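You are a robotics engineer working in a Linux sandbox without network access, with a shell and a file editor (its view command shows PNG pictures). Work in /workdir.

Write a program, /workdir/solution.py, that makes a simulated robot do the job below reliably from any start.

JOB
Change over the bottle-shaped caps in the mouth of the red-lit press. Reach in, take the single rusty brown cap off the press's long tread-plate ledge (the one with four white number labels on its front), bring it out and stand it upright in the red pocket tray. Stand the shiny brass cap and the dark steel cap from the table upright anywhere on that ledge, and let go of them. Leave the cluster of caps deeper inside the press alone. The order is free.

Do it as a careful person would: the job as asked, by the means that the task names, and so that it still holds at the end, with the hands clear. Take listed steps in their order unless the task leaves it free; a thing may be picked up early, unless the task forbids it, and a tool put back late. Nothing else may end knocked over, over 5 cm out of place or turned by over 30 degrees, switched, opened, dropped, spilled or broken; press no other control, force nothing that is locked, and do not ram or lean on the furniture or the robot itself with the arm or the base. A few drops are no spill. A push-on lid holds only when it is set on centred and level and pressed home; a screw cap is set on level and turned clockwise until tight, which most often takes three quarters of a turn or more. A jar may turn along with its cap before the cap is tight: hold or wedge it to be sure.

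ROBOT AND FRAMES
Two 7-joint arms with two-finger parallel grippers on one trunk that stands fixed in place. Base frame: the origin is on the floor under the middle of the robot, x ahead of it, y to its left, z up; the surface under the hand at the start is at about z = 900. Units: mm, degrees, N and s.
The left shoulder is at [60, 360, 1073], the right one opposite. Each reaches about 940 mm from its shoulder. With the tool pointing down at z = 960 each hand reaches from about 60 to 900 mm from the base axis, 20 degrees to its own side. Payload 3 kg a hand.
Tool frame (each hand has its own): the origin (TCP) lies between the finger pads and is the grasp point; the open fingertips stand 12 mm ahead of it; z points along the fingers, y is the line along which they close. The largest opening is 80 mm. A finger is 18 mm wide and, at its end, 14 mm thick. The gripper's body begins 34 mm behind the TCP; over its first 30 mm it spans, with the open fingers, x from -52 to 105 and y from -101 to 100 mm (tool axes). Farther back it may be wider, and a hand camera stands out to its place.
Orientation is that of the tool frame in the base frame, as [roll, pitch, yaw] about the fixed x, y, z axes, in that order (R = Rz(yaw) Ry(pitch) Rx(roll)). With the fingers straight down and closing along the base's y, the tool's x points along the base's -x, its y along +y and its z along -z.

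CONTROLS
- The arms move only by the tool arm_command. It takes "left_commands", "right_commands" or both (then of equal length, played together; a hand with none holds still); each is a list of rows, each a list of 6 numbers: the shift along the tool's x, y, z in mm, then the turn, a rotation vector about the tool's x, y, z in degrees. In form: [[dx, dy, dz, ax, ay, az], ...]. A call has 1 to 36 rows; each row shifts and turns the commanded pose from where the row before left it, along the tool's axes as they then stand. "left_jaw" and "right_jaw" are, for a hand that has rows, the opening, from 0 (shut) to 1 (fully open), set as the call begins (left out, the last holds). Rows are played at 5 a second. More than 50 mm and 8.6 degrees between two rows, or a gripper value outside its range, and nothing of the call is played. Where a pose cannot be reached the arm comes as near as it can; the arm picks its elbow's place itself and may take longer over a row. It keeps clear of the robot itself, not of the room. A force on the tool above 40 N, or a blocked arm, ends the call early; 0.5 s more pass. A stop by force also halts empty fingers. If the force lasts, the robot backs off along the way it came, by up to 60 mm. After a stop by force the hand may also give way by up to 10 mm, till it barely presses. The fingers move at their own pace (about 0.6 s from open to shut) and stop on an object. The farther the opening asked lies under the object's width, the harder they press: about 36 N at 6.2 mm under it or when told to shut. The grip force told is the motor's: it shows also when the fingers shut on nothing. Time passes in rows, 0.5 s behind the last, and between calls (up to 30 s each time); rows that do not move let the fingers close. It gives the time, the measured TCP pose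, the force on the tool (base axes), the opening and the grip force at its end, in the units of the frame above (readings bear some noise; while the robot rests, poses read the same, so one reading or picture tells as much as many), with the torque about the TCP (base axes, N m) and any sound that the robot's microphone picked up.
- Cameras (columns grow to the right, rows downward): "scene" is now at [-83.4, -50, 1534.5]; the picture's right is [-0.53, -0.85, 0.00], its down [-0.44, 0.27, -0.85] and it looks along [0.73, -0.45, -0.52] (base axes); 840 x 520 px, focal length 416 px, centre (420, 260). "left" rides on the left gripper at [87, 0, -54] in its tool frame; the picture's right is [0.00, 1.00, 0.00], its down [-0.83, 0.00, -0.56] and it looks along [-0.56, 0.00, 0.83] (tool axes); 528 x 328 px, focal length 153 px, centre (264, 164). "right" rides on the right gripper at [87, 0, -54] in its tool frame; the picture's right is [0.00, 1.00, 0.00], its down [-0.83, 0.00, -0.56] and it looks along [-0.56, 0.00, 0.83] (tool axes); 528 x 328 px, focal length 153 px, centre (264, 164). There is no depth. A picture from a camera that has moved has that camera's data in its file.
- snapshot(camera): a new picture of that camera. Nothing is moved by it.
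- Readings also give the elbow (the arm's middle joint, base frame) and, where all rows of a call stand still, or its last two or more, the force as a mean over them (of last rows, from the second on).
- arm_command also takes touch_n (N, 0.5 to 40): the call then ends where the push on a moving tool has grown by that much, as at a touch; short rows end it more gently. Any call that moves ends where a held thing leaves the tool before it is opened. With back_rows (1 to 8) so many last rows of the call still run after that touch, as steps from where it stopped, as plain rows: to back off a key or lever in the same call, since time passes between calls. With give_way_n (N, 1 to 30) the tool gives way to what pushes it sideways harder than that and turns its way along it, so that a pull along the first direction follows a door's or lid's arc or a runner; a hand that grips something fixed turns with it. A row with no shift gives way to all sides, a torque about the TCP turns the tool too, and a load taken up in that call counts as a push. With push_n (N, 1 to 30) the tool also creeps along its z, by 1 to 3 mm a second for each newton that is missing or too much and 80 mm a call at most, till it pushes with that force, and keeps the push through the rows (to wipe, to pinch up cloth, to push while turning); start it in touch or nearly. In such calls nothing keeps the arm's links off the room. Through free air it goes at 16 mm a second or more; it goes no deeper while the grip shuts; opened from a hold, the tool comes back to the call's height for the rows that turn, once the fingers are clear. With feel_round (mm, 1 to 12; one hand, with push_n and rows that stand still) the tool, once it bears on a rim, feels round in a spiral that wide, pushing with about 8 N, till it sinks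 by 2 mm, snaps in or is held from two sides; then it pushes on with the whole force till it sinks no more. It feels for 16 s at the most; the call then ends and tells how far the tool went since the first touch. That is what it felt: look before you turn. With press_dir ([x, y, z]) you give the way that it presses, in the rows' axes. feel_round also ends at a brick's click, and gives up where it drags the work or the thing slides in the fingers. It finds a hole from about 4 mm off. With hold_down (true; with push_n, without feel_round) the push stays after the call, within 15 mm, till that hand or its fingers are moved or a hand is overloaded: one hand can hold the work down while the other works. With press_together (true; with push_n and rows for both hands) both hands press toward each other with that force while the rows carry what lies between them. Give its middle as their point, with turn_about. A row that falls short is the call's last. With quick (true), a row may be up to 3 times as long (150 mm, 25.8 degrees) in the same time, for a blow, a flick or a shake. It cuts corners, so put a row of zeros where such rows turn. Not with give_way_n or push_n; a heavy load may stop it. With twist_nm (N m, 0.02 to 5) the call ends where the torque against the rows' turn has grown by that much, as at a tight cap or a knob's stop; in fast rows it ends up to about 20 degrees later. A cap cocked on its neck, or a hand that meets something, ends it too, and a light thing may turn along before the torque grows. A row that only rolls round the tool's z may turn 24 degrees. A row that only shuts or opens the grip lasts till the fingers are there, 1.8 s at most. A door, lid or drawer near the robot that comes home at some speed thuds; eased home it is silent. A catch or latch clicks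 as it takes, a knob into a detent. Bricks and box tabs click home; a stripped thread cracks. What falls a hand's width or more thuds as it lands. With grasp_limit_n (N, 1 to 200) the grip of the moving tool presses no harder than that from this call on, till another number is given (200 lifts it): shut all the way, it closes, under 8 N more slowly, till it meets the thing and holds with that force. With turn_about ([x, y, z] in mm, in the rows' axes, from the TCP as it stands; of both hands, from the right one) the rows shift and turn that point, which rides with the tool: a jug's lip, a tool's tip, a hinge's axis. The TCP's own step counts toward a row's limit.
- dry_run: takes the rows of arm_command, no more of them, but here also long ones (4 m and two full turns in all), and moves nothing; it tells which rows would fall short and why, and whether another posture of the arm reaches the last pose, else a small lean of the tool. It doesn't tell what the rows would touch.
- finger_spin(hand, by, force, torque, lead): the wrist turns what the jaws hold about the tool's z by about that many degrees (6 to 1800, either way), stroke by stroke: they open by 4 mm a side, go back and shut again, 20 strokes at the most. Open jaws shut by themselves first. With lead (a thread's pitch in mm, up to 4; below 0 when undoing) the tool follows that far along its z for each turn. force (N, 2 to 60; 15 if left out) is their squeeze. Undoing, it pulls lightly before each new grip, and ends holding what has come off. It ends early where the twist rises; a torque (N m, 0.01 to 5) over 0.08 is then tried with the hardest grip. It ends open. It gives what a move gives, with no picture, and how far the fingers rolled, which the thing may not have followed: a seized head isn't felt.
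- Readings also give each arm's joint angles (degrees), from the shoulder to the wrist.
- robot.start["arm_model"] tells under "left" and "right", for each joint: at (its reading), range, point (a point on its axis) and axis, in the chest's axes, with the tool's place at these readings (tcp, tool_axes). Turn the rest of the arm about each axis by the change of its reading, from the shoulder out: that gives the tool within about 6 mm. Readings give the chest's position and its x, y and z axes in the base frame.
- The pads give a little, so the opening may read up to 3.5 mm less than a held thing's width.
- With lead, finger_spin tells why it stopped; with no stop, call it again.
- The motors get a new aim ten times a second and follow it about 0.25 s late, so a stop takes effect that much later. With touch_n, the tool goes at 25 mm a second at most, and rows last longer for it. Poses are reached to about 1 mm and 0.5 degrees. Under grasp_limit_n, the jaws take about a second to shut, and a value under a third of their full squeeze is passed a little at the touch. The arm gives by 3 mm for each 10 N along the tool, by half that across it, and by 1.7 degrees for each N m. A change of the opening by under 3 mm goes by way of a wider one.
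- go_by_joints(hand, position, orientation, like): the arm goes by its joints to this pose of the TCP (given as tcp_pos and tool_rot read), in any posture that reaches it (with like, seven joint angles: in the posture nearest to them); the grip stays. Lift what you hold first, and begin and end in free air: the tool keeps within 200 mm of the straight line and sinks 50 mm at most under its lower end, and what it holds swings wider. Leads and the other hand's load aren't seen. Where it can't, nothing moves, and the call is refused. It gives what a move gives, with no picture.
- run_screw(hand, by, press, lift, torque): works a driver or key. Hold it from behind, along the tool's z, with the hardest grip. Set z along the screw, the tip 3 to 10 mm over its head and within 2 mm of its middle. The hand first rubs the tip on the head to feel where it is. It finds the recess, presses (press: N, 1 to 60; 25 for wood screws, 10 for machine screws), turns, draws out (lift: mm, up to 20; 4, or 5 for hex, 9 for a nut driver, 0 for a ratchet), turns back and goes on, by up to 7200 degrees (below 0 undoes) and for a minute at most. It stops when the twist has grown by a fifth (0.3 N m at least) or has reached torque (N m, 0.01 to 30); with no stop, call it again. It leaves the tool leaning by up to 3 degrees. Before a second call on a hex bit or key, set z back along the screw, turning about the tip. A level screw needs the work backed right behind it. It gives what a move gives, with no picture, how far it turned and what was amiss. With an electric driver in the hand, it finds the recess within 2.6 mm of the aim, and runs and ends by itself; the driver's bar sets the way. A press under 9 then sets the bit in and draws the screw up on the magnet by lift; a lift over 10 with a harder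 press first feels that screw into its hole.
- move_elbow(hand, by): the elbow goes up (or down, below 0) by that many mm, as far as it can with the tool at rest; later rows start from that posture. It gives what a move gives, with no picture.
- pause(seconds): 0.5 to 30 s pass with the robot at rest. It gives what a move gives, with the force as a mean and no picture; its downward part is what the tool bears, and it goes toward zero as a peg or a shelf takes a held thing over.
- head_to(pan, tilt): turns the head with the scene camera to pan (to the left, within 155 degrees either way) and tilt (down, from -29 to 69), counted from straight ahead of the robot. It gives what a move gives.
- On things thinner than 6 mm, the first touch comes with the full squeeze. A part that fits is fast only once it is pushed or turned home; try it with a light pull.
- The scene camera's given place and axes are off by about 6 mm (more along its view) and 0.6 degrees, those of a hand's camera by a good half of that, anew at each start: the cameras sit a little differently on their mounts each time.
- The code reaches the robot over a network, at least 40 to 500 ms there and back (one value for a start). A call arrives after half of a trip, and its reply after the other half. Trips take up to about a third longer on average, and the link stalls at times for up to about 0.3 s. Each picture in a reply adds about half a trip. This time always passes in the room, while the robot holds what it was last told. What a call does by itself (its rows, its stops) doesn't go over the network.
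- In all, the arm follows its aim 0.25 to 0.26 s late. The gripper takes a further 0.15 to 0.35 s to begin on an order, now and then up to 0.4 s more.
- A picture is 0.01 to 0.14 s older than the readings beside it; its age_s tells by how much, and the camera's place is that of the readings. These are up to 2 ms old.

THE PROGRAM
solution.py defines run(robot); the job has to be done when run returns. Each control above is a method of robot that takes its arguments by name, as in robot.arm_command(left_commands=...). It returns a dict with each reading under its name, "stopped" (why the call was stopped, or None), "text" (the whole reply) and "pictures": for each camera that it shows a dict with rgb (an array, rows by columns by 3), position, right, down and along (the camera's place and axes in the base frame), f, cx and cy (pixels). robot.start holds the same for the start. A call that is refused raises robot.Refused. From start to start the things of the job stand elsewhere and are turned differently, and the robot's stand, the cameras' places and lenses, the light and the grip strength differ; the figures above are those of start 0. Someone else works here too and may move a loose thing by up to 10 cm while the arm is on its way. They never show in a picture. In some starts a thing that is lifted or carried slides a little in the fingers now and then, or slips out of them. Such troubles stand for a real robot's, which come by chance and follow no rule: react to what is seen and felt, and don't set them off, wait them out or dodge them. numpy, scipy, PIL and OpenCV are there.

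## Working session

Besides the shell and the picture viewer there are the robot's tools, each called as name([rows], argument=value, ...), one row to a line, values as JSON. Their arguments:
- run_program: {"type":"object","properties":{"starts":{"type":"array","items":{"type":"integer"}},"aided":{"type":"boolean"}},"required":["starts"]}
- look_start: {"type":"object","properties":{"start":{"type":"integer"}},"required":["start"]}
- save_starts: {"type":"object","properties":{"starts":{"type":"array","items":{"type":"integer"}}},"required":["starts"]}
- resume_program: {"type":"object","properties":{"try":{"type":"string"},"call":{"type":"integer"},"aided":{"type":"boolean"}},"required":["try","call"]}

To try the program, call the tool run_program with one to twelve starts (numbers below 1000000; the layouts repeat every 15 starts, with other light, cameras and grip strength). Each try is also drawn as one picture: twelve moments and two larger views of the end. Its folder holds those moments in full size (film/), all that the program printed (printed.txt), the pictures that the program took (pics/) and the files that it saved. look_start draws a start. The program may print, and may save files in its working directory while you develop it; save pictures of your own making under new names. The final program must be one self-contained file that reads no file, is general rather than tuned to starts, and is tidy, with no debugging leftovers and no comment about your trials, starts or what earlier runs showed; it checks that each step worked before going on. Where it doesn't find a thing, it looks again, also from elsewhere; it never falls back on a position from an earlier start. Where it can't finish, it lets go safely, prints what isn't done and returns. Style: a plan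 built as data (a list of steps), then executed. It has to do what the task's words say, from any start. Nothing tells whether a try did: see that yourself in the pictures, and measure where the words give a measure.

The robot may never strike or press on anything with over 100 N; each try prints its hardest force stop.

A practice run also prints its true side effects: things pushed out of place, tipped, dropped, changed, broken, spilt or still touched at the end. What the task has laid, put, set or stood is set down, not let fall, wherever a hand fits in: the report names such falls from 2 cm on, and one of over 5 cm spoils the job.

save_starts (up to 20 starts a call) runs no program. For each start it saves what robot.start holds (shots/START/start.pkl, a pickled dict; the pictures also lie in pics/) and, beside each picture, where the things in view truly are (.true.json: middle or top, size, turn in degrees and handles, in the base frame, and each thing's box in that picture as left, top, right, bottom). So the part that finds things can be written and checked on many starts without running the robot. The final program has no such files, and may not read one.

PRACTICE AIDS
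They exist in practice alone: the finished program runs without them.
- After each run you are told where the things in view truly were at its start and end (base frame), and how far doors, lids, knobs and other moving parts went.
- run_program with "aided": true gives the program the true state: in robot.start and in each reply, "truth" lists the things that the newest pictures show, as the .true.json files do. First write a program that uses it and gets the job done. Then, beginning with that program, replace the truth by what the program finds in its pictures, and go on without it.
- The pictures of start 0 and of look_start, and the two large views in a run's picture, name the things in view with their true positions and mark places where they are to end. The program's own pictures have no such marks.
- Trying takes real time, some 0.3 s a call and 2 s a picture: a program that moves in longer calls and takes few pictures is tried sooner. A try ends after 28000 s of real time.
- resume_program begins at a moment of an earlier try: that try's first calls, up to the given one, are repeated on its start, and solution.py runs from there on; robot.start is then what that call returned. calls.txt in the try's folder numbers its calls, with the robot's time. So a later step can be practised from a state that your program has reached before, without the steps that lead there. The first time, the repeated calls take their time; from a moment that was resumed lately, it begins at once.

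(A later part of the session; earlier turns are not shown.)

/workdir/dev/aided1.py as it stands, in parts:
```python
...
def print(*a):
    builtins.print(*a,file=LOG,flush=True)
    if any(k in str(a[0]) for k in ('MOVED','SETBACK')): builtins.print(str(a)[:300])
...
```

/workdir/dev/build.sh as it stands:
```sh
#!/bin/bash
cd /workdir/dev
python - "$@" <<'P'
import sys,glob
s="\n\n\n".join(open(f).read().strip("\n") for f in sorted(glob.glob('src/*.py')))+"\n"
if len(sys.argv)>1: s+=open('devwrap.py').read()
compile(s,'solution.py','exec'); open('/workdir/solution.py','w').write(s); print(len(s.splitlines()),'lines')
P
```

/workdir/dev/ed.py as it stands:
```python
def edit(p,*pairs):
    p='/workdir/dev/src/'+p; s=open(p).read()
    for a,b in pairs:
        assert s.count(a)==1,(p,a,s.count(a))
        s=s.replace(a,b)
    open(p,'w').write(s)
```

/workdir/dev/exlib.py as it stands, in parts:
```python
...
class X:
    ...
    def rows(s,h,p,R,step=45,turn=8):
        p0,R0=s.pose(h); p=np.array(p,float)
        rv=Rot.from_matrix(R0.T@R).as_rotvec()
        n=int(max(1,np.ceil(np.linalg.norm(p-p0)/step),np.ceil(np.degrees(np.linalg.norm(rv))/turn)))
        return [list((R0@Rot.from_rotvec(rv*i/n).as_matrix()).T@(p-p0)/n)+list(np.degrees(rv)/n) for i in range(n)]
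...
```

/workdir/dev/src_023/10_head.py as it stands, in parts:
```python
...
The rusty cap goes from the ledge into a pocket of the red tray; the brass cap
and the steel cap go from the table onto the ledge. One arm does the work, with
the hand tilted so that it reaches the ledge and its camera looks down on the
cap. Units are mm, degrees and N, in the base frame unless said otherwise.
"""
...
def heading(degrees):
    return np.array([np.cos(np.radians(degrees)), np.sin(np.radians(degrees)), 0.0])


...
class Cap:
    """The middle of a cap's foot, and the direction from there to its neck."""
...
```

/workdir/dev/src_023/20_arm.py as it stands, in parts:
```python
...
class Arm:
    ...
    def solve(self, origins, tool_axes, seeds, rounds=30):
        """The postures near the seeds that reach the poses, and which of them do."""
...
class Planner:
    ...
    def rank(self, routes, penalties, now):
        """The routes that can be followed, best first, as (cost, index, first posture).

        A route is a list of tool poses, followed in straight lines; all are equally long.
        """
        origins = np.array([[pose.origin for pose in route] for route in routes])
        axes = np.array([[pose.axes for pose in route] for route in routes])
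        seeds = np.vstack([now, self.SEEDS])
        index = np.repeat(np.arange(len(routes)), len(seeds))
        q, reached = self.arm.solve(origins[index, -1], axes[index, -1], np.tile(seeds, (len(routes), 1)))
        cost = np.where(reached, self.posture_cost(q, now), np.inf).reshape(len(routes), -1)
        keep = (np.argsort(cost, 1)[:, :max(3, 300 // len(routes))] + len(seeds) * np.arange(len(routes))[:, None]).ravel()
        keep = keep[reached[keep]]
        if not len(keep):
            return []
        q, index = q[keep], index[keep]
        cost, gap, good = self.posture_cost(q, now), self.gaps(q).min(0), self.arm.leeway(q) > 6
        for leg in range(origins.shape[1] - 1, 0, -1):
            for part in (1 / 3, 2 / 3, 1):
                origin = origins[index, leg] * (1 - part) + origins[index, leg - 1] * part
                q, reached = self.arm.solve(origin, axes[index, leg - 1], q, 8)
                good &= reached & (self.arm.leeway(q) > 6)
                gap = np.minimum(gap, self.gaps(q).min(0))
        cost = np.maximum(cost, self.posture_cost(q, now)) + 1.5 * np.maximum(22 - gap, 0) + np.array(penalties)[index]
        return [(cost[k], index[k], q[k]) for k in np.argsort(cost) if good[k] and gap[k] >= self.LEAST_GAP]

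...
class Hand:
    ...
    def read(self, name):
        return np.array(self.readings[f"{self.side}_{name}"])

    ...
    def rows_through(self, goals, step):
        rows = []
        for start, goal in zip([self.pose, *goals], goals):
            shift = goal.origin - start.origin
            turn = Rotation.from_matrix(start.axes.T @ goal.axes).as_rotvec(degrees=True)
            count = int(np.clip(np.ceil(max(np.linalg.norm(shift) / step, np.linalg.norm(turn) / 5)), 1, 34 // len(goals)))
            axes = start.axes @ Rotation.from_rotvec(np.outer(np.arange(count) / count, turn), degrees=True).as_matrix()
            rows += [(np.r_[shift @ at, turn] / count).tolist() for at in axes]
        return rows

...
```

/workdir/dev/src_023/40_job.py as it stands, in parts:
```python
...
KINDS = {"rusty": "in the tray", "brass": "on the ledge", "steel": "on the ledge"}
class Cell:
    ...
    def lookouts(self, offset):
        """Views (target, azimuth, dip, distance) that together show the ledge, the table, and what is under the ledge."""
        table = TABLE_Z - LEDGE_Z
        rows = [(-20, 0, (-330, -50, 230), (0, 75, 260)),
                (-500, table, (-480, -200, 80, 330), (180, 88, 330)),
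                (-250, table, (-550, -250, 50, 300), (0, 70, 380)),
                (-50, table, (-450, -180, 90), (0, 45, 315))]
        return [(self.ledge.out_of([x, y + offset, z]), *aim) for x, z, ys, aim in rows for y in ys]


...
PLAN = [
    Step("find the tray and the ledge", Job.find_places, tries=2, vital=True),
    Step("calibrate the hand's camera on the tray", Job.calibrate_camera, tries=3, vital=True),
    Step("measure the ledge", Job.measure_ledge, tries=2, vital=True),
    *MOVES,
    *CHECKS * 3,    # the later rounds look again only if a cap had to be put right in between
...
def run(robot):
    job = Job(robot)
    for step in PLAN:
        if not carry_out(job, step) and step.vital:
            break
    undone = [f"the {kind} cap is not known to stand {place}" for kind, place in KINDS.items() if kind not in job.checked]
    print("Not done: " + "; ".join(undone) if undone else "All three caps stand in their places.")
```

resume_program(try="023_start152", call=124, aided=true)

```text
start 152: the program ran to its end; ended at 264 s after 1 calls; force stops 0; side effects: cap stock tipped; cap stock was dropped, not set down; stock steel cap was let fall 6 cm into its place; picture: runs/025_start152/film.png
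truly, at the start (base frame, mm): rusty cap middle [817.0, -343.0, 1205.0], turned -140.0 degrees; pocket tray middle [252.0, -330.0, 915.0], turned -90.0 degrees; brass master cap middle [268.0, -116.0, 939.0], turned 3.0 degrees; tread plate ledge top [855.0, 0.0, 1166.0], turned -90.0 degrees; stock steel cap middle [288.0, 16.0, 939.0], turned 164.0 degrees
truly, at the end (base frame, mm): rusty cap middle [286.0, -391.0, 945.0], turned -97.0 degrees; pocket tray middle [252.0, -330.0, 915.0], turned -90.0 degrees; brass master cap middle [268.0, -116.0, 939.0], turned 3.0 degrees; tread plate ledge top [855.0, 0.0, 1166.0], turned -90.0 degrees; stock steel cap middle [743.0, -267.0, 918.0], turned -98.0 degrees; right start button middle [485.0, -255.0, 962.0], slid to -0.0 (shut 0.0, open 4.0); scouring sponge middle [432.0, -110.0, 916.0]
truly, parts that move: right start button slides from 0 (shut) to 4 (open) mm: -0 at the start, -0 to -0 on the way, -0 at the end; parts scale tare button slides from 0 (shut) to 2 (open) mm: -0 at the start, -0 to -0 on the way, -0 at the end; right pin carriage slides from 0 (shut) to 485 (open) mm: 215 at the start, 215 to 215 on the way, 215 at the end; left start button slides from 0 (shut) to 4 (open) mm: -0 at the start, -0 to -0 on the way, -0 at the end
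```

```bash
cd /workdir/dev; ./build.sh dev; cat drops.py; python drops.py $(ls /workdir/runs | grep -E '^(013|014|019|020|021|022|023)_') > /tmp/alldrops.txt 2>&1; grep -c LOST /tmp/alldrops.txt
```

```text
1853 lines
exec(open('/workdir/dev/rp.py').read())
def axes_of(t):
    if t['tilt']<3: return UP
    s=np.sin(np.radians(t['tilt'])); return s*heading(t['yaw']+90)+np.cos(np.radians(t['tilt']))*UP
for d in sys.argv[1:]:
    start,calls=loadcalls(d); T={}; print(d); cur=None; ld=trueledge(start['truth']); last=start; lost=None
    for n,(name,kw,o,st) in enumerate(calls,1):
        if o=='refused': continue
        if 'right_tcp_pos' in o: last=o
        for t in o.get('truth',[]):
            if t['name'] in NAMES.values() and not (t['centre'][0]>1000 and t['centre'][2]<1100):
                T[t['name']]=t
                if lost==t['name']: print('       landed at ledge+',(t['centre']-ld.origin).round()[:2],'z',t['centre'][2],'tilt',t['tilt'],'yaw',t['yaw']); lost=None
                if cur and cur[2]==t['name']:
                    s=cur[0]; tool=Pose(np.array(last[s+'_tcp_pos']),Rotation.from_euler('xyz',last[s+'_tool_rot'],degrees=True).as_matrix())
                    m=tool.into(t['centre'])
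                    if np.linalg.norm(m-cur[3])>3.5: print(f'[slid@{n}',(m-cur[3]).round(),'tilt',t['tilt'],end='] '); cur[3]=m
        for s in('left','right'):
            if kw.get(s+'_jaw',1)<0.4 and '_nudge' not in st and not cur:
                tool=Pose(np.array(o[s+'_tcp_pos']),Rotation.from_euler('xyz',o[s+'_tool_rot'],degrees=True).as_matrix())
                t=min(T.values(),key=lambda t:np.linalg.norm(tool.origin-t['centre']))
                cur=[s,o['clock'],t['name'],tool.into(t['centre'])]
                print(' ',n,t['name'][:5],'tilt',t['tilt'],'mid',cur[3].round(),'tooltilt',round(np.degrees(np.arccos(-tool.axes[2,2]))),'w',o[s+'_grip_width'],end=' -> ')
        if cur and cur[0]+'_grip_width' in o:
            if o[cur[0]+'_grip_width']<(8 if d<'023' else 31): print('LOST %.1fs'%(o['clock']-cur[1]),name[:3],'at ledge+',(o[cur[0]+'_tcp_pos']-ld.origin).round()); lost=cur[2]; cur=None
            elif kw.get(cur[0]+'_jaw')==1.0: print('released %.0fs'%(o['clock']-cur[1]),'z',round(o[cur[0]+'_tcp_pos'][2])); cur=None
172
```

```bash
cd /workdir/dev; python - <<'P'
import re
run=None; L=open('/tmp/alldrops.txt').read().split('\n'); rows=[]
for i,l in enumerate(L):
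    if re.match(r'^\d{3}_',l): run=l
    m=re.search(r'^\s+(\d+) (\w+) .*LOST ([\d.]+)s (\S+) at ledge\+ \[(.*)\]',l)
    if m:
        at=[float(x) for x in m[5].split()]; land=re.search(r'ledge\+ \[(.*)\] z (\S+) tilt (\d+)',L[i+1]) if i+1<len(L) else None
        rows.append((run,int(m[1]),m[2],m[4],at,land and ([float(x) for x in land[1].split()],float(land[2]),int(land[3]))))
print('on ledge / high losses of brass, steel:')
for r in rows:
    if r[2]!='rusty' and (r[4][2]>-20 and r[4][0]>-260 or (r[5] and r[5][1]>1100)): print(r)
print('rusty landing high or in tray:')
for r in rows:
    if r[2]=='rusty' and r[5] and r[5][1]>921: print(r)
P
```

```text
on ledge / high losses of brass, steel:
('013_start111', 82, 'stock', 'go_', [-251.0, -156.0, 48.0], ([-313.0, 49.0], 918.0, 90))
('013_start112', 158, 'stock', 'go_', [-194.0, -30.0, 131.0], ([-198.0, 72.0], 918.0, 90))
('013_start112', 185, 'stock', 'arm', [-27.0, -198.0, 90.0], ([-27.0, -165.0], 1184.0, 90))
('013_start116', 103, 'stock', 'go_', [-91.0, -400.0, 155.0], ([-310.0, -546.0], 918.0, 90))
('013_start116', 186, 'brass', 'go_', [-155.0, -166.0, 99.0], ([-25.0, -119.0], 918.0, 90))
('014_start121', 83, 'stock', 'go_', [-114.0, -301.0, 136.0], ([2.0, -572.0], 934.0, 90))
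('014_start122', 56, 'stock', 'go_', [-136.0, -241.0, 133.0], ([-410.0, -193.0], 918.0, 90))
('014_start122', 185, 'stock', 'go_', [-205.0, -225.0, 205.0], ([-195.0, -161.0], 918.0, 90))
('014_start126', 370, 'brass', 'go_', [-154.0, -84.0, 120.0], ([-109.0, -88.0], 918.0, 90))
('014_start126', 398, 'brass', 'go_', [-237.0, -138.0, 108.0], ([-142.0, -65.0], 918.0, 90))
('014_start126', 424, 'brass', 'go_', [-117.0, -150.0, 136.0], ([-261.0, -343.0], 918.0, 90))
('014_start129', 85, 'brass', 'go_', [-95.0, -96.0, 149.0], ([-357.0, 13.0], 918.0, 90))
('014_start130', 85, 'brass', 'go_', [-91.0, -197.0, 155.0], ([-282.0, -339.0], 918.0, 90))
('019_start141', 94, 'stock', 'go_', [-92.0, -262.0, 155.0], ([-413.0, -309.0], 918.0, 90))
('019_start141', 204, 'brass', 'go_', [-100.0, -247.0, 146.0], ([-98.0, -123.0], 918.0, 90))
('019_start141', 409, 'stock', 'go_', [-257.0, -45.0, 45.0], ([-663.0, 35.0], 918.0, 90))
('019_start144', 106, 'stock', 'go_', [-91.0, -251.0, 156.0], ([-429.0, 23.0], 918.0, 90))
('019_start147', 143, 'stock', 'go_', [-152.0, -171.0, 92.0], ([-145.0, -91.0], 918.0, 90))
('020_start121', 78, 'stock', 'go_', [-92.0, -301.0, 156.0], ([-289.0, -91.0], 918.0, 90))
('020_start131', 123, 'stock', 'go_', [-112.0, -399.0, 136.0], ([82.0, -618.0], 934.0, 90))
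('020_start131', 397, 'brass', 'go_', [-99.0, -375.0, 146.0], ([-184.0, -88.0], 918.0, 90))
('020_start131', 487, 'brass', 'go_', [-148.0, -191.0, 79.0], ([-460.0, 20.0], 918.0, 90))
('020_start131', 510, 'brass', 'arm', [-22.0, -400.0, 92.0], ([11.0, -468.0], 918.0, 90))
('020_start141', 111, 'stock', 'go_', [-154.0, -192.0, 117.0], ([-273.0, -120.0], 918.0, 90))
('020_start152', 93, 'stock', 'go_', [-92.0, -350.0, 155.0], ([-621.0, -628.0], 918.0, 90))
('020_start152', 167, 'brass', 'go_', [-187.0, -191.0, 78.0], ([-314.0, -510.0], 918.0, 90))
('020_start152', 266, 'brass', 'go_', [-89.0, -316.0, 162.0], ([-120.0, -212.0], 918.0, 90))
('020_start152', 293, 'brass', 'go_', [-192.0, -238.0, 81.0], ([-113.0, -38.0], 918.0, 90))
('020_start152', 317, 'brass', 'go_', [-230.0, -104.0, 94.0], ([-66.0, -5.0], 918.0, 90))
('020_start154', 106, 'stock', 'go_', [-159.0, -127.0, 103.0], ([-196.0, -315.0], 918.0, 90))
('021_start121', 83, 'brass', 'arm', [-39.0, -96.0, 90.0], ([-149.0, -126.0], 918.0, 90))
('021_start122', 154, 'brass', 'arm', [-159.0, -103.0, 50.0], ([-396.0, 32.0], 918.0, 90))
('021_start147', 107, 'brass', 'arm', [-163.0, -98.0, 62.0], ([-177.0, -108.0], 918.0, 90))
('022_start112', 85, 'brass', 'arm', [-32.0, -50.0, 86.0], ([33.0, -329.0], 918.0, 90))
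('022_start147', 134, 'brass', 'arm', [-158.0, -250.0, 86.0], ([-129.0, -186.0], 918.0, 90))
('022_start163', 128, 'stock', 'go_', [-200.0, -150.0, -8.0], ([-250.0, 16.0], 918.0, 90))
('022_start163', 228, 'brass', 'arm', [-158.0, -297.0, 20.0], ([-171.0, -281.0], 918.0, 90))
('022_start163', 258, 'brass', 'arm', [-159.0, -298.0, 91.0], ([25.0, -481.0], 918.0, 90))
('023_start131', 55, 'stock', 'arm', [-159.0, -248.0, 33.0], ([-155.0, -278.0], 918.0, 90))
('023_start145', 57, 'stock', 'arm', [-70.0, -249.0, 84.0], ([-360.0, 93.0], 918.0, 90))
('023_start152', 114, 'stock', 'arm', [-159.0, -251.0, 71.0], ([-112.0, -267.0], 918.0, 90))
('023_start165', 216, 'stock', 'arm', [-31.0, -200.0, 72.0], ([-49.0, -200.0], 1205.0, 0))
rusty landing high or in tray:
('013_start112', 28, 'rusty', 'arm', [-52.0, -308.0, 156.0], ([-4.0, -323.0], 1205.0, 0))
('019_start141', 27, 'rusty', 'arm', [-74.0, -326.0, 158.0], ([59.0, -395.0], 1184.0, 90))
('021_start141', 28, 'rusty', 'arm', [-157.0, -338.0, 87.0], ([-21.0, -453.0], 1184.0, 90))
('022_start116', 26, 'rusty', 'arm', [-158.0, -320.0, -43.0], ([-467.0, -400.0], 942.0, 110))
('023_start165', 98, 'rusty', 'arm', [-562.0, 116.0, -179.0], ([-559.0, 117.0], 939.0, 0))
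('023_start165', 120, 'rusty', 'arm', [-558.0, 116.0, -179.0], ([-559.0, 115.0], 939.0, 0))
```

```bash
cd /workdir/dev; cat src/30_view.py src/32_ledge.py
```

```text
# ---------------------------------------------------------------- pictures

class View:
    """A picture, its camera, and what of it the gripper hides.

    mount is the camera's error on its mount: a shift and a turn in the camera's own axes.
    grey is the colour in which the camera shows the table.
    """

    def __init__(self, picture, opening=None, mount=np.zeros(6), grey=np.full(3, 110.0)):
        self.grey = grey
        self.rgb = np.asarray(picture["rgb"], np.float32)[..., :3]
        axes = np.column_stack([picture["right"], picture["down"], picture["along"]])
        self.nominal = Pose(np.array(picture["position"], float), Rotation.from_matrix(axes).as_matrix())
        self.focal = picture["f"]
        self.centre = np.array([picture["cx"], picture["cy"]]) - 0.5
        self.remount(mount)
        self.clear = np.ones(self.rgb.shape[:2], np.float32)
        self.murky = self.glow = np.zeros_like(self.clear)
        if opening is not None:
            self.hide_gripper(opening)

    def remount(self, mount):
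        self.mount = np.array(mount)
        turn = Rotation.from_rotvec(mount[3:], degrees=True).as_matrix()
        self.camera = Pose(self.nominal.out_of(mount[:3]), self.nominal.axes @ turn)

    def hide_gripper(self, opening):
        tool = Pose(self.nominal.out_of(HAND_CAMERA.into(np.zeros(3))), self.nominal.axes @ HAND_CAMERA.axes.T)
        margin = 1.0 if self.mount.any() else 4.0
        for side in (-1, 1):
            for sections in zip(FINGER, FINGER[1:]):
                self.hide(tool.out_of([(x * (wide + margin), side * (opening / 2 + y), z)
                                       for z, inner, outer, wide in sections
                                       for x in (-1, 1) for y in (inner - margin, outer + margin)]))
        palm_edge = self.project(tool.out_of([31 + margin, 0, -40]))[1]
        self.clear[int(palm_edge):] = 0

    def hide(self, points):
        cv2.fillConvexPoly(self.clear, cv2.convexHull(np.round(self.project(points)).astype(np.int32)), 0)

    def mark_press(self, ledge):
        """Marks the table in the press's red glow, and the murky inside of the press, which has the colours of caps."""
        pixels = np.moveaxis(np.indices(self.clear.shape)[::-1], 0, -1)
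        level = LEDGE_Z if self.camera.origin[2] > LEDGE_Z else TABLE_Z
        self.murky = np.float32(ledge.into(self.on_level(pixels, level))[..., 0] > LEDGE_HALF[0] + 4)
        self.glow = np.float32(ledge.into(self.on_level(pixels, TABLE_Z))[..., 0] > -GLOW_REACH)

    def project(self, points):
        """Pixels of points; those behind the camera land far outside the picture."""
        local = self.camera.into(points)
        depth = local[..., 2:]
        return np.where(depth > 1, self.centre + self.focal * local[..., :2] / np.maximum(depth, 1), -1e4)

    def rays(self, pixels):
        flat = (np.asarray(pixels, float) - self.centre) / self.focal
        return np.concatenate([flat, np.ones_like(flat[..., :1])], -1) @ self.camera.axes.T

    def on_level(self, pixels, z):
        rays = self.rays(pixels)
        return self.camera.origin + rays * (z - self.camera.origin[2]) / np.minimum(rays[..., 2:], -1e-3)

    def shows(self, points):
        return sample(self.clear, self.project(points)) > 0.99


def sample(image, pixels):
    """The image's values at fractional pixels; zero outside it."""
    coordinates = np.moveaxis(pixels[..., ::-1], -1, 0)
    if image.ndim == 2:
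        return map_coordinates(image, coordinates, order=1, prefilter=False)
    return np.stack([sample(layer, pixels) for layer in np.moveaxis(image, -1, 0)], -1)


def blur(image, sigma):
    return cv2.GaussianBlur(image, (0, 0), sigma)


def ramp(values, zero, one):
    return np.clip((values - zero) / (one - zero), 0, 1)


def level_grid(middle, reach, step, z):
    """Points of a level square, indexed by x and y."""
    ticks = np.arange(-reach, reach + step / 2, step)
    x, y = np.meshgrid(middle[0] + ticks, middle[1] + ticks, indexing="ij")
    return np.stack([x, y, np.full_like(x, z)], -1)


def rectangle(middle, half, z, spacing, inset):
    """Points along the sides of a level rectangle, with the sides' directions."""
    points, directions = [], []
    for along, across in ((0, 1), (1, 0)):
        run = half[along] - inset
        for side in (-1, 1):
            for offset in np.linspace(-run, run, int(2 * run / spacing) + 1):
                point = np.array([*middle, z], float)
                point[along] += offset
                point[across] += side * half[across]
                points.append(point)
                directions.append(np.eye(3)[along])
    return np.array(points), np.array(directions)


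def trace_lines(view, response, points, directions, reach):
    """Where a response peaks across model lines: the pixels, the lines' normals, and which were found."""
    pixels = view.project(points)
    along = unit(view.project(points + directions) - pixels + 1e-9)
    normals = along[:, ::-1] * [1, -1]
    offsets = np.arange(-reach, reach + 0.01, 0.25)
    probes = pixels[:, None] + normals[:, None] * offsets[:, None]
    values = np.mean([response(probes + slide * along[:, None], normals[:, None]) for slide in (-1, 0, 1)], 0)
    best = np.argmax(values, 1)
    weights = np.maximum(values - 0.5 * values.max(1, keepdims=True), 0)
    weights *= np.abs(offsets - offsets[best][:, None]) < 1.6
    centres = weights @ offsets / (weights.sum(1) + 1e-9)
    found = (best > 0) & (best < len(offsets) - 1) & (values.max(1) > 0.04) & (sample(view.clear, probes).min(1) > 0.99)
    return pixels + normals * centres[:, None], normals, found


def robust_fit(residuals, start, spread, noise=0.3):
    """Least squares that ignores stray residuals; spread is how far each value may be expected from zero."""
    values = np.array(start, float)
    for width in (8, 5, 3, 2, 2):
        now = residuals(values) / noise
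        slopes = np.column_stack([(residuals(values + 0.01 * e) / noise - now) / 0.01 for e in np.eye(len(values))])
        weighted = slopes / (1 + (now[:, None] / width) ** 2)
        values -= np.linalg.solve(weighted.T @ slopes + np.diag(spread ** -2.0), weighted.T @ now + values / spread ** 2)
    return values


def line_errors(view, frame, traced):
    points, pixels, normals = traced
    return ((view.project(frame.out_of(points)) - pixels) * normals).sum(1)


def nudged(pose, change):
    return Pose(pose.origin + [change[0], change[1], 0], about_z(change[2]) @ pose.axes)


def refit(view, frame, traced):
    """A level frame, shifted and turned so that its lines fall on the traced ones."""
    spread = np.array([9.0, 9.0, 5.0])
    return nudged(frame, robust_fit(lambda v: line_errors(view, nudged(frame, v), traced), np.zeros(3), spread))


# -------------------------------------------------------------------- tray

TRAY_RIMS = [np.vstack(part) for part in zip(*[rectangle(pocket, POCKET_HALF, POCKET_RIM, 4, 4) for pocket in POCKETS])]
MOUNT_SPREAD = np.array([4.0, 4.0, 6.0, 0.6, 0.6, 0.6])


def redness(view):
    """1 on the tray's red, 0 on the grey table."""
    red, green, blue = np.moveaxis(blur(view.rgb, 0.8) + 4, -1, 0)
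    return ramp(np.log(red / np.maximum(green, blue)), 0.3, 0.55)


def spot_tray(view):
    """The rough place of the red tray in a picture from afar, or None."""
    grid = level_grid((400, 0), 1000, 5, TABLE_Z + 15)[120:270]
    pixels = view.project(grid)
    red = (sample(redness(view) * view.clear, pixels) > 0.5).astype(np.uint8)
    red = cv2.morphologyEx(red, cv2.MORPH_OPEN, np.ones((5, 5), np.uint8))
    count, labels, stats, _ = cv2.connectedComponentsWithStats(red)
    detail = sample(np.abs(blur(view.rgb[..., 0], 0.7) - blur(view.rgb[..., 0], 2.5)) / (view.rgb[..., 0] + 20), pixels)
    blobs = [labels == k for k in range(1, count) if 350 < stats[k, cv2.CC_STAT_AREA] < 2200]
    blobs = [blob for blob in blobs if detail[blob].mean() > 0.04]
    if not blobs:
        return None
    middle = grid[max(blobs, key=np.sum)].mean(0)
    return Pose.level(middle[0], middle[1], TABLE_Z, 0)


def match_tray(view, near):
    """The tray's pose to a few mm, from the pattern of its rims within reach of a place, or None."""
    step, size = 2.0, 70
    grid = level_grid(near.origin, 290, step, TABLE_Z + POCKET_RIM)
    pixels = view.project(grid)
    red, clear = sample(redness(view), pixels), sample(view.clear, pixels) > 0.99
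    bright = np.log(sample(view.rgb[..., 0], pixels) + 8)
    ridges = np.clip(blur(bright, 0.7) - blur(bright, 2.0), -0.15, 0.15) * red * clear
    paint = (red - 0.5) * clear
    patch = level_grid((0, 0), size * step, step, 0)
    best = (-np.inf, None)
    for yaw in np.arange(-90, 90, 3.0):
        local = np.abs(patch @ about_z(yaw))[..., :2]
        off_rim = np.min([np.abs(np.abs(local - pocket).max(-1) - POCKET_HALF[0]) for pocket in POCKETS], 0)
        rims = np.exp(-(off_rim / 2.5) ** 2)
        inside = (local < TRAY_BODY_HALF).all(-1)
        score = (cv2.matchTemplate(np.float32(ridges), np.float32(rims / rims.sum() / 0.15), cv2.TM_CCORR)
                 + cv2.matchTemplate(np.float32(paint), np.float32(inside / inside.sum()), cv2.TM_CCORR))
        row, column = np.unravel_index(np.argmax(score), score.shape)
        if score[row, column] > best[0]:
            best = (score[row, column], Pose.level(*grid[row + size, column + size, :2], TABLE_Z, yaw))
    return best[1] if best[0] > 0.2 else None


def trace_rims(view, tray, reach):
    bright = np.log(blur(view.rgb @ np.float32([0.6, 0.3, 0.1]), 0.5) + 8)

    def ridge(pixels, normals):
        flanks = sample(bright, pixels + 2 * normals) + sample(bright, pixels - 2 * normals)
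        return sample(bright, pixels) - flanks / 2

    points, directions = TRAY_RIMS
    pixels, normals, found = trace_lines(view, ridge, tray.out_of(points), directions @ tray.axes.T, reach)
    return points[found], pixels[found], normals[found]


def find_tray(view, near):
    """The tray's exact pose in a hand picture, or None."""
    tray = match_tray(view, near)
    if tray is None:
        return None
    for reach in (4, 2.5):
        traced = trace_rims(view, tray, reach)
        tray = refit(view, tray, traced)
    tolerance = 0.7 if view.mount.any() else 2.0
    return tray if np.sum(np.abs(line_errors(view, tray, traced)) < tolerance) > 60 else None


def calibrate(sightings):
    """From (view, tray) pairs seen from different sides: the camera's mount error, the tray, and the misfit in pixels."""
    for view, _ in sightings:
        view.remount(np.zeros(6))
    traces = [(view, trace_rims(view, tray, 4)) for view, tray in sightings]
    tray, values = sightings[-1][1], np.zeros(9)

    def errors(trial):
        moved = nudged(tray, trial[6:])
        for view, _ in traces:
            view.remount(trial[:6])
        return np.concatenate([line_errors(view, moved, traced) for view, traced in traces])

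    for (view, traced), (_, seen) in zip(traces, sightings):
        if abs(seen.yaw - tray.yaw) > 90:
            traced[0][:, :2] *= -1
    for _ in range(2):
        values = robust_fit(errors, values, np.r_[MOUNT_SPREAD, 20, 20, 5])
        errors(values)
        traces = [(view, trace_rims(view, nudged(tray, values[6:]), 2.5)) for view, _ in traces]
    tray = nudged(tray, values[6:])
    return values[:6], tray, max(np.median(np.abs(line_errors(view, tray, traced))) for view, traced in traces)


def table_grey(view, near):
    """The colour in which a camera shows the bare table."""
    points = level_grid(near, 200, 8, TABLE_Z)
    colours = sample(view.rgb, view.project(points[view.shows(points)]))
    return np.median(colours[np.ptp(np.log(colours + 4), axis=1) < 0.27], 0)


# ------------------------------------------------------------------- ledge

LABELS = np.array([(-75.0, y, -17.5) for y in (447.0, 152.0, -127.0, -414.0)])
LABEL_HALF = np.array([0.0, 63.5, 27.5])


def whiteness(view):
    """Brightness, with the writing on the labels wiped out."""
    return np.log(cv2.morphologyEx(blur(view.rgb.min(-1), 0.6), cv2.MORPH_CLOSE, np.ones((5, 5))) + 8)


def match_ledge(view, x_range, y_range, least_labels):
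    """The ledge's rough pose from the row of white labels on its front, or None.

    A label is brighter than what is beside it and has writing on it; one that is missing counts against a pose.
    """
    white = whiteness(view)
    ink = blur(white - np.log(view.rgb.min(-1) + 8), 1.5)
    inside = [(0, y, z) for y in (-50, 0, 50) for z in (-15, 15)]
    beside = [(0, y, z) for y in (-77, 77) for z in (-15, 15)]
    writing = [(0, y, 0) for y in range(-36, 37, 12)]
    probes = LABELS[:, None] + np.array(inside + beside + writing)
    x, y = np.meshgrid(np.arange(*x_range, 10.0), np.arange(*y_range, 10.0))
    origins = np.column_stack([x.ravel(), y.ravel(), np.full(x.size, LEDGE_Z)])
    height_errors = (0,) if view.mount.any() else (-14, -7, 0, 7, 14)
    best = (0, None)
    for yaw, rise in product(np.arange(-15, 16, 3.0), height_errors):
        pixels = view.project(origins[:, None, None] + probes @ about_z(yaw).T + rise * UP)
        inner, outer, written = np.split(pixels, np.cumsum([len(inside), len(beside)]), axis=2)
        contrast = np.clip(sample(white, inner).min(-1) - sample(white, outer).mean(-1), 0, 0.6)
        likeness = contrast * ramp(sample(ink, written).mean(-1), 0.03, 0.08) - 0.3
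        likeness *= sample(view.clear, outer).min(-1) > 0.99
        score = likeness.sum(1) * ((likeness > 0).sum(1) >= least_labels)
        if score.max() > best[0]:
            best = (score.max(), Pose.level(*origins[np.argmax(score)], yaw))
    return best[1]


def find_ledge(view, near):
    """The ledge's exact pose in a hand picture, or None."""
    x, y, _ = near.origin
    ledge = match_ledge(view, (x - 100, x + 100), (y - 100, y + 100), 2)
    if ledge is None:
        return None
    white = whiteness(view)

    def edge(pixels, normals):
        return np.abs(sample(white, pixels + normals) - sample(white, pixels - normals))

    flat, directions = rectangle((0, 0), LABEL_HALF[1:], 0, 10, 8)
    points = (LABELS[:, None] + np.roll(flat, 1, 1)).reshape(-1, 3)
    directions = np.tile(np.roll(directions, 1, 1), (len(LABELS), 1))
    for reach in (5, 3):
        pixels, normals, found = trace_lines(view, edge, ledge.out_of(points), directions @ ledge.axes.T, reach)
        traced = points[found], pixels[found], normals[found]
        ledge = refit(view, ledge, traced)
    return ledge if np.sum(np.abs(line_errors(view, ledge, traced)) < 1.5) > 30 else None
```

```bash
cd /workdir/dev; cat src/34_caps.py; ./build.sh; python - <<'P'
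import ast,re,collections
src=open('/workdir/solution.py').read(); tree=ast.parse(src)
names=collections.Counter(n.id for n in ast.walk(tree) if isinstance(n,ast.Name) and isinstance(n.ctx,ast.Load))
attrs=collections.Counter(n.attr for n in ast.walk(tree) if isinstance(n,ast.Attribute) and isinstance(n.ctx,ast.Load))
defs=set()
for n in ast.walk(tree):
    if isinstance(n,(ast.FunctionDef,ast.ClassDef)): defs.add(n.name)
    if isinstance(n,ast.Name) and isinstance(n.ctx,ast.Store): defs.add(n.id)
    if isinstance(n,ast.Attribute) and isinstance(n.ctx,ast.Store): defs.add(n.attr)
    if isinstance(n,(ast.Import,ast.ImportFrom)): defs|={a.asname or a.name for a in n.names}
print('unused',[d for d in defs if not names[d] and not attrs[d]])
print('long',[(i+1,len(l)) for i,l in enumerate(src.split('\n')) if len(l)>120])
P
```

```text
# -------------------------------------------------------------------- caps

CAP_PROFILE = np.array([(0, 18.2), (50, 18.2), (54, 17), (58, 14.5), (61, 11), (62.5, 9), (64, 9), (64.5, 7), (78, 7)]).T
CAP_PARTS = [(4.0, 63.0), (62.0, 78.0)]
# How far inside the outlines of body and neck their colour ends; the steel cap's neck is bare, bright metal.
COLOUR_INSETS = {"rusty": (0.0, 0.0), "brass": (0.5, 0.5), "steel": (1.5, -1.0)}
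BORE_RADIUS = 2.6
NECK_RADIUS = 7.0
RESTING_BONUS = 0.04    # a cap that stands or lies flat is likelier than one that leans on something

# The ways in which a cap's pose may be varied in a fit: shifts and turns, by columns.
SLIDES = np.eye(6)[:, :2]
SLIDES_AND_SWIVELS = np.eye(6)[:, [0, 1, 5]]
MOVES_FREELY = np.eye(6)


def tints(view):
    """Red over green, green over blue, and brightness, as logarithms and against the table's grey."""
    red, green, blue = np.moveaxis(np.log((blur(view.rgb, 0.7) + 4) / (view.grey + 4)), -1, 0)
    return red - green, green - blue, green


def cap_colour(view, kind, height):
    """For each pixel, from 0 to 1, how much it has that cap's colour in the light at a height."""
    red, yellow, bright = tints(view)
    on_ledge = height > LEDGE_Z - 50
    glow = 0.0 if on_ledge else view.glow
    if kind == "rusty":
        return (ramp(yellow - 0.08 * red, 0.11, 0.19) * ramp(red - yellow, -0.08, 0.0)
                * ramp(red - 0.6 * glow, 1.1, 0.9) * ramp(yellow, 0.8, 0.7) * ramp(bright - 0.5 * red, -0.2, -0.4))
    if kind == "brass":
        return ramp(yellow - 0.3 * red, 0.22, 0.42) * ramp(yellow - 0.4 * red, 1.3, 1.1) * ramp(red, -0.15, -0.05)
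    dark_or_olive = np.maximum(ramp(bright, -0.15, -0.35), ramp(yellow - np.abs(red), 0.09, 0.15) * (bright < 0.5))
    return (ramp(yellow - 0.1 * red, 0.11, 0.19) * ramp(yellow, 0.45, 0.38)
            * ramp(red, -0.22, -0.12) * ramp(red - 0.9 * (glow + on_ledge), 0.4, 0.2) * dark_or_olive)


def varied(cap, twist):
    return Cap.around(cap.middle + twist[:3], Rotation.from_rotvec(twist[3:], degrees=True).apply(cap.axis))


class Patch:
    """Rays of a view through a square around a place, and how much of a cap's colour each one meets."""

    def __init__(self, view, kind, middle, reach=66.0, step=3.0):
        self.view, self.eye, self.bare_neck = view, view.camera.origin, kind == "steel"
        self.insets = np.array(COLOUR_INSETS[kind])[:, None]
        ahead = unit(middle - self.eye)
        right = unit(np.cross(view.camera.axes[:, 1], ahead))
        points = middle + level_grid((0, 0), reach, step, 0)[..., :2] @ [right, np.cross(ahead, right)]
        colour = sample(cap_colour(view, kind, middle[2]), view.project(points))
        if not self.bare_neck:
            colour = cv2.morphologyEx(colour, cv2.MORPH_CLOSE, cv2.getStructuringElement(cv2.MORPH_ELLIPSE, (5, 5)))
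        shown = view.shows(points)
        self.rays, self.colour = unit(points[shown] - self.eye), colour[shown]
        self.trust = 1 - 0.75 * sample(view.murky, view.project(points[shown]))

    def outlines(self, cap, softness):
        """How much each ray lies within the outlines of the body and of the neck."""
        eye = self.eye - cap.foot
        ranges = (self.rays @ (cap.middle - self.eye))[:, None] + np.linspace(-42, 42, 29)
        height = eye @ cap.axis + ranges * (self.rays @ cap.axis)[:, None]
        radial = np.sqrt(np.abs(eye @ eye + ranges * (ranges + 2 * (self.rays @ eye)[:, None]) - height ** 2))
        beside = radial - np.interp(height, *CAP_PROFILE)
        gaps = [np.maximum(beside, np.maximum(low - height, height - high)).min(1) for low, high in CAP_PARTS]
        return 0.5 - 0.5 * np.tanh((np.array(gaps) + self.insets) / softness)

    def expected(self, cap, softness):
        """The colour that each ray would meet on this cap."""
        body, neck = self.outlines(cap, softness)
        if not self.bare_neck:
            return np.maximum(body, neck)
        return body * (1 - neck) if (self.eye - cap.top) @ cap.axis > 0 else body

    def errors(self, cap, softness):
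        """Colour that is missing within the cap's outline, and (below zero) colour that is found outside it."""
        errors = self.expected(cap, softness) - self.colour
        return np.where(errors > 0, errors, errors * self.trust)

    def agreement(self, cap):
        """1 where the cap's outline holds all of the colour and nothing else."""
        expected = self.expected(cap, 1.0)
        both = np.minimum(expected, self.colour)
        return 2 * both.sum() / ((expected + both + self.trust * (self.colour - both)).sum() + 5)

    def merit(self, cap):
        """The agreement, and a bonus if a bare neck stands out from what is beside it: that tells neck from foot."""
        across = np.outer((-4, -2, 0, 2, 4, -12, 12), unit(np.cross(cap.axis, cap.middle - self.eye)))
        points = cap.foot + np.outer(range(66, 77, 2), cap.axis)[:, None] + across
        colours = np.log(sample(self.view.rgb, self.view.project(points)) + 4)
        contrast = np.abs(colours[:, :5, None] - colours[:, None, 5:]).max(-1).min(-1).mean(-1)
        in_sight = self.view.shows(points).all(1) * np.sqrt(1 - (cap.axis @ unit(cap.middle - self.eye)) ** 2)
        return self.agreement(cap) + 0.3 * np.mean(np.minimum(contrast, 0.6) * in_sight) * self.bare_neck


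def fit_cap(patches, cap, freedoms, softnesses=(8, 6, 4, 3, 2, 1.5, 1.5)):
    """The cap's pose that best explains the patches, and the poorest agreement among them."""
    def errors(trial, softness):
        return np.concatenate([patch.errors(trial, softness) for patch in patches])

    for softness in softnesses:
        now = errors(cap, softness)
        slopes = np.column_stack([(errors(varied(cap, 0.3 * way), softness) - now) / 0.3 for way in freedoms.T])
        weighted = slopes * np.where(now > 0, 0.5, 1.0)[:, None]
        change = np.linalg.solve(weighted.T @ slopes + 2e-3 * np.eye(freedoms.shape[1]), weighted.T @ now)
        cap = varied(cap, -freedoms @ change)
    return cap, min(patch.agreement(cap) for patch in patches)


def blobs(colour):
    """The middle pixels and areas of the spots of a colour."""
    count, _, stats, middles = cv2.connectedComponentsWithStats(np.uint8(blur(colour, 1.5) > 0.5))
    return [(middles[k], stats[k, cv2.CC_STAT_AREA]) for k in range(1, count)]


def resting_caps(view, kind, level, space):
    """The caps that may stand or lie at a level, inside a space, as (cap, agreement)."""
    found, colour = [], cap_colour(view, kind, level)
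    for pixel, area in blobs(colour * view.clear * (1 - view.murky)):
        middle = view.on_level(pixel, level + 25)
        local = view.camera.into(middle)
        size = area * local[2] ** 3 / np.linalg.norm(local) / view.focal ** 2
        if space.distance(middle) > 0 or not 200 < size < 4500:
            continue
        patches = [Patch(view, kind, middle, step=4.0)]
        found.append(fit_cap(patches, Cap(view.on_level(pixel, level + 34) - 34 * UP, UP), SLIDES))
        lying = view.on_level(pixel, level + CAP_RADIUS)
        guess = max((Cap(lying - 32 * heading(yaw), heading(yaw)) for yaw in range(0, 360, 20)), key=patches[0].agreement)
        found += [fit_cap(patches, start, SLIDES_AND_SWIVELS) for start in (guess, Cap(guess.top, -guess.axis))]
    return found


def cap_from_views(views, kind, near):
    """The pose, however it leans, of a cap that was seen from several sides, and the agreement."""
    patches = [Patch(view, kind, near.middle, step=2.5) for view in views]

    def fitted(middle, axis, freedoms, bonus=0.0):
        cap, agreement = fit_cap(patches, Cap.around(middle, axis), freedoms)
        return bonus + np.mean([patch.merit(cap) for patch in patches]), cap, agreement

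    axes = [near.axis, -near.axis] + [unit(heading(yaw) + 0.3 * UP) for yaw in range(0, 360, 90)]
    free = max((fitted(near.middle, axis, MOVES_FREELY) for axis in axes), key=itemgetter(0))
    flat = heading(azimuth_of(free[1].axis))
    floor = free[1].middle * LEVEL + UP * (LEDGE_Z if near.middle[2] > LEDGE_Z else TABLE_Z)
    resting = [fitted(floor + CAP_RADIUS * UP, way * flat, SLIDES_AND_SWIVELS, RESTING_BONUS) for way in (1, -1)]
    resting.append(fitted(floor + CAP_HEIGHT / 2 * UP, UP, SLIDES, RESTING_BONUS))
    return max(resting + [free], key=itemgetter(0))[1:]


def find_top(view, cap, sideways, lengthways=0.0):
    """The middle of a cap's top face, seen from close above, by the rims of its bore and neck; or None.

    It is looked for within so many mm of where cap has it, across and along the line of sight.
    """
    bright = np.log(blur(view.rgb.mean(-1), 0.5) + 8)
    top = cap.top
    sight = unit(top - view.camera.origin)
    across = unit(np.cross(cap.axis, view.camera.axes[:, 1]))
    face = np.array([across, np.cross(cap.axis, across)])
    spokes = np.array([heading(angle)[:2] for angle in range(0, 360, 15)]) @ face

    def step_at(tops, radius):
        inner, outer = (sample(bright, view.project(tops[:, None] + spokes * (radius + d))) for d in (-0.45, 0.45))
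        return np.tanh((outer - inner) / 0.25)

    for reach, depth, step in ((sideways, lengthways, 0.5), (0.6, 0.0, 0.1)):
        flat = level_grid((0, 0), reach, step, 0)[..., :2].reshape(-1, 2) @ face
        tops = np.vstack([top + flat + sight * d for d in np.arange(0, depth + 1, 5.0)])
        bore, rim = step_at(tops, BORE_RADIUS).mean(1), np.abs(step_at(tops, NECK_RADIUS)).mean(1)
        best = np.argmax(bore + rim)
        top = tops[best]
    if bore[best] < 0.6 or rim[best] < 0.4:
        return None
    sight = top - view.camera.origin
    return top - sight * ((top - cap.top) @ cap.axis) / (sight @ cap.axis)


def held_cap(view, kind, tool, before):
    """Where a cap sits in the fingers, given where it sat before (both in the tool frame); or None."""
    cap = before.out_of(tool)
    top = find_top(view, cap, 4)
    if top is not None and abs((top - cap.top) @ np.cross(tool.axes[:, 1], cap.axis)) < 1.8:
        return cap.shifted(top - cap.top).into(tool)
    top = find_top(view, cap, 16, 20)
    if top is None:
        return None
    patch = Patch(view, kind, cap.foot + 50 * cap.axis, 40, 1.5)
    sight = unit(top - view.camera.origin)
    axes = Rotation.from_rotvec(np.outer(np.arange(-39, 40, 3), tool.axes[:, 1]), degrees=True).apply(cap.axis)
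    slid = [Cap(top + sight * depth - axis * CAP_HEIGHT, axis) for depth in range(-4, 29, 2) for axis in axes]
    return max(slid, key=patch.agreement).into(tool)


class Clutter:
    """The green things on the table (a sponge, another tray), mapped as an obstacle."""
    REACH, STEP = 900.0, 6.0

    def __init__(self, middle):
        self.grid = level_grid(middle, self.REACH, self.STEP, TABLE_Z + 20)
        self.taken = np.zeros(self.grid.shape[:2], np.uint8)
        self.nearest = np.full(self.taken.shape, self.REACH)

    def update(self, view):
        red, yellow, bright = tints(view)
        green = (red < -0.2) & (yellow > 0.12) & (bright < 0.25)
        bare = (np.abs(red) < 0.1) & (np.abs(yellow) < 0.08)
        seen = view.shows(self.grid) & (unit(view.camera.origin - self.grid)[..., 2] > 0.55)
        for colour, taken in ((bare, 0), (green, 1)):
            cells = np.uint8(sample(np.float32(colour), view.project(self.grid)) > 0.5)
            self._mark(seen & (cv2.morphologyEx(cells, cv2.MORPH_OPEN, np.ones((3, 3))) > 0), taken)

    def make_way(self, cap):
        """The map errs on the large side; where a cap lies, there is room for the shut fingers."""
        spine = cap.foot + np.outer(np.linspace(-10, CAP_HEIGHT + 10, 12), cap.axis)
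        self._mark(np.linalg.norm((self.grid[:, :, None] - spine) * LEVEL, axis=-1).min(-1) < CAP_RADIUS + 9, 0)

    def _mark(self, cells, taken):
        self.taken[cells] = taken
        if self.taken.any():
            self.nearest = distance_transform_edt(1 - self.taken) * self.STEP

    def distance(self, points):
        cells = np.clip((points - self.grid[0, 0])[..., :2] / self.STEP, 0, len(self.grid) - 1)
        beside, above = sample(self.nearest, cells[..., ::-1]), points[..., 2] - TABLE_Z - TRAY_HEIGHT
        return np.where(beside > 0, np.hypot(beside, np.maximum(above, 0)), above)


1822 lines
unused ['_', '__init__']
long [(348, 123), (470, 123), (638, 121), (734, 122), (825, 121), (950, 122), (1331, 122), (1821, 122)]
```

```bash
cd /workdir/dev; python - <<'P'
exec(open('/workdir/dev/ed.py').read())
edit('10_head.py',('''and the steel cap go from the table onto the ledge. One arm does the work, with
the hand tilted so that it reaches the ledge and its camera looks down on the
cap. Units are mm, degrees and N, in the base frame unless said otherwise.''',
'''and the steel cap go from the table onto the ledge. The arm on the side of the
tray does the work, with the hand tilted so that it reaches the ledge and its
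camera looks down on the cap. A cap that slips out is looked for and picked up
again, by the other arm if need be. The steps are listed in PLAN, at the end.
Units are mm, degrees and N, in the base frame unless said otherwise.'''))
edit('20_arm.py',('''        keep = (np.argsort(cost, 1)[:, :max(3, 300 // len(routes))] + len(seeds) * np.arange(len(routes))[:, None]).ravel()
''','''        cheapest = np.argsort(cost, 1)[:, :max(3, 300 // len(routes))]
        keep = (cheapest + len(seeds) * np.arange(len(routes))[:, None]).ravel()
'''),
('''            count = int(np.clip(np.ceil(max(np.linalg.norm(shift) / step, np.linalg.norm(turn) / 5)), 1, 34 // len(goals)))
''','''            needed = np.ceil(max(np.linalg.norm(shift) / step, np.linalg.norm(turn) / 5))
            count = int(np.clip(needed, 1, 34 // len(goals)))
'''))
edit('30_view.py',('''        values -= np.linalg.solve(weighted.T @ slopes + np.diag(spread ** -2.0), weighted.T @ now + values / spread ** 2)
''','''        prior = np.diag(spread ** -2.0)
        values -= np.linalg.solve(weighted.T @ slopes + prior, weighted.T @ now + prior @ values)
'''),
('''"""From (view, tray) pairs seen from different sides: the camera's mount error, the tray, and the misfit in pixels."""''',
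'''"""From (view, tray) pairs from different sides: the camera's mount error, the tray, and the misfit in pixels."""'''))
edit('34_caps.py',('''CAP_PROFILE = np.array([(0, 18.2), (50, 18.2), (54, 17), (58, 14.5), (61, 11), (62.5, 9), (64, 9), (64.5, 7), (78, 7)]).T
''','''CAP_PROFILE = np.array([(0, 50, 54, 58, 61, 62.5, 64, 64.5, 78),      # heights, and the radii there
                        (18.2, 18.2, 17, 14.5, 11, 9, 9, 7, 7)])
'''),
('''        guess = max((Cap(lying - 32 * heading(yaw), heading(yaw)) for yaw in range(0, 360, 20)), key=patches[0].agreement)
''','''        guesses = [Cap(lying - 32 * heading(yaw), heading(yaw)) for yaw in range(0, 360, 20)]
        guess = max(guesses, key=patches[0].agreement)
'''))
edit('40_job.py',('''"""Views (target, azimuth, dip, distance) that together show the ledge, the table, and what is under the ledge."""''',
'''"""Views (target, azimuth, dip, distance) that together show the ledge and the table, also under the ledge."""'''),
('''    undone = [f"the {kind} cap is not known to stand {place}" for kind, place in KINDS.items() if kind not in job.checked]
''','''    undone = [f"the {kind} cap is not known to stand {KINDS[kind]}" for kind in KINDS if kind not in job.checked]
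'''))
P
./build.sh; awk 'length>120' /workdir/solution.py | wc -l; grep -n "open(\|pickle\|truth\|/workdir" /workdir/solution.py
```

```text
1829 lines
0
```

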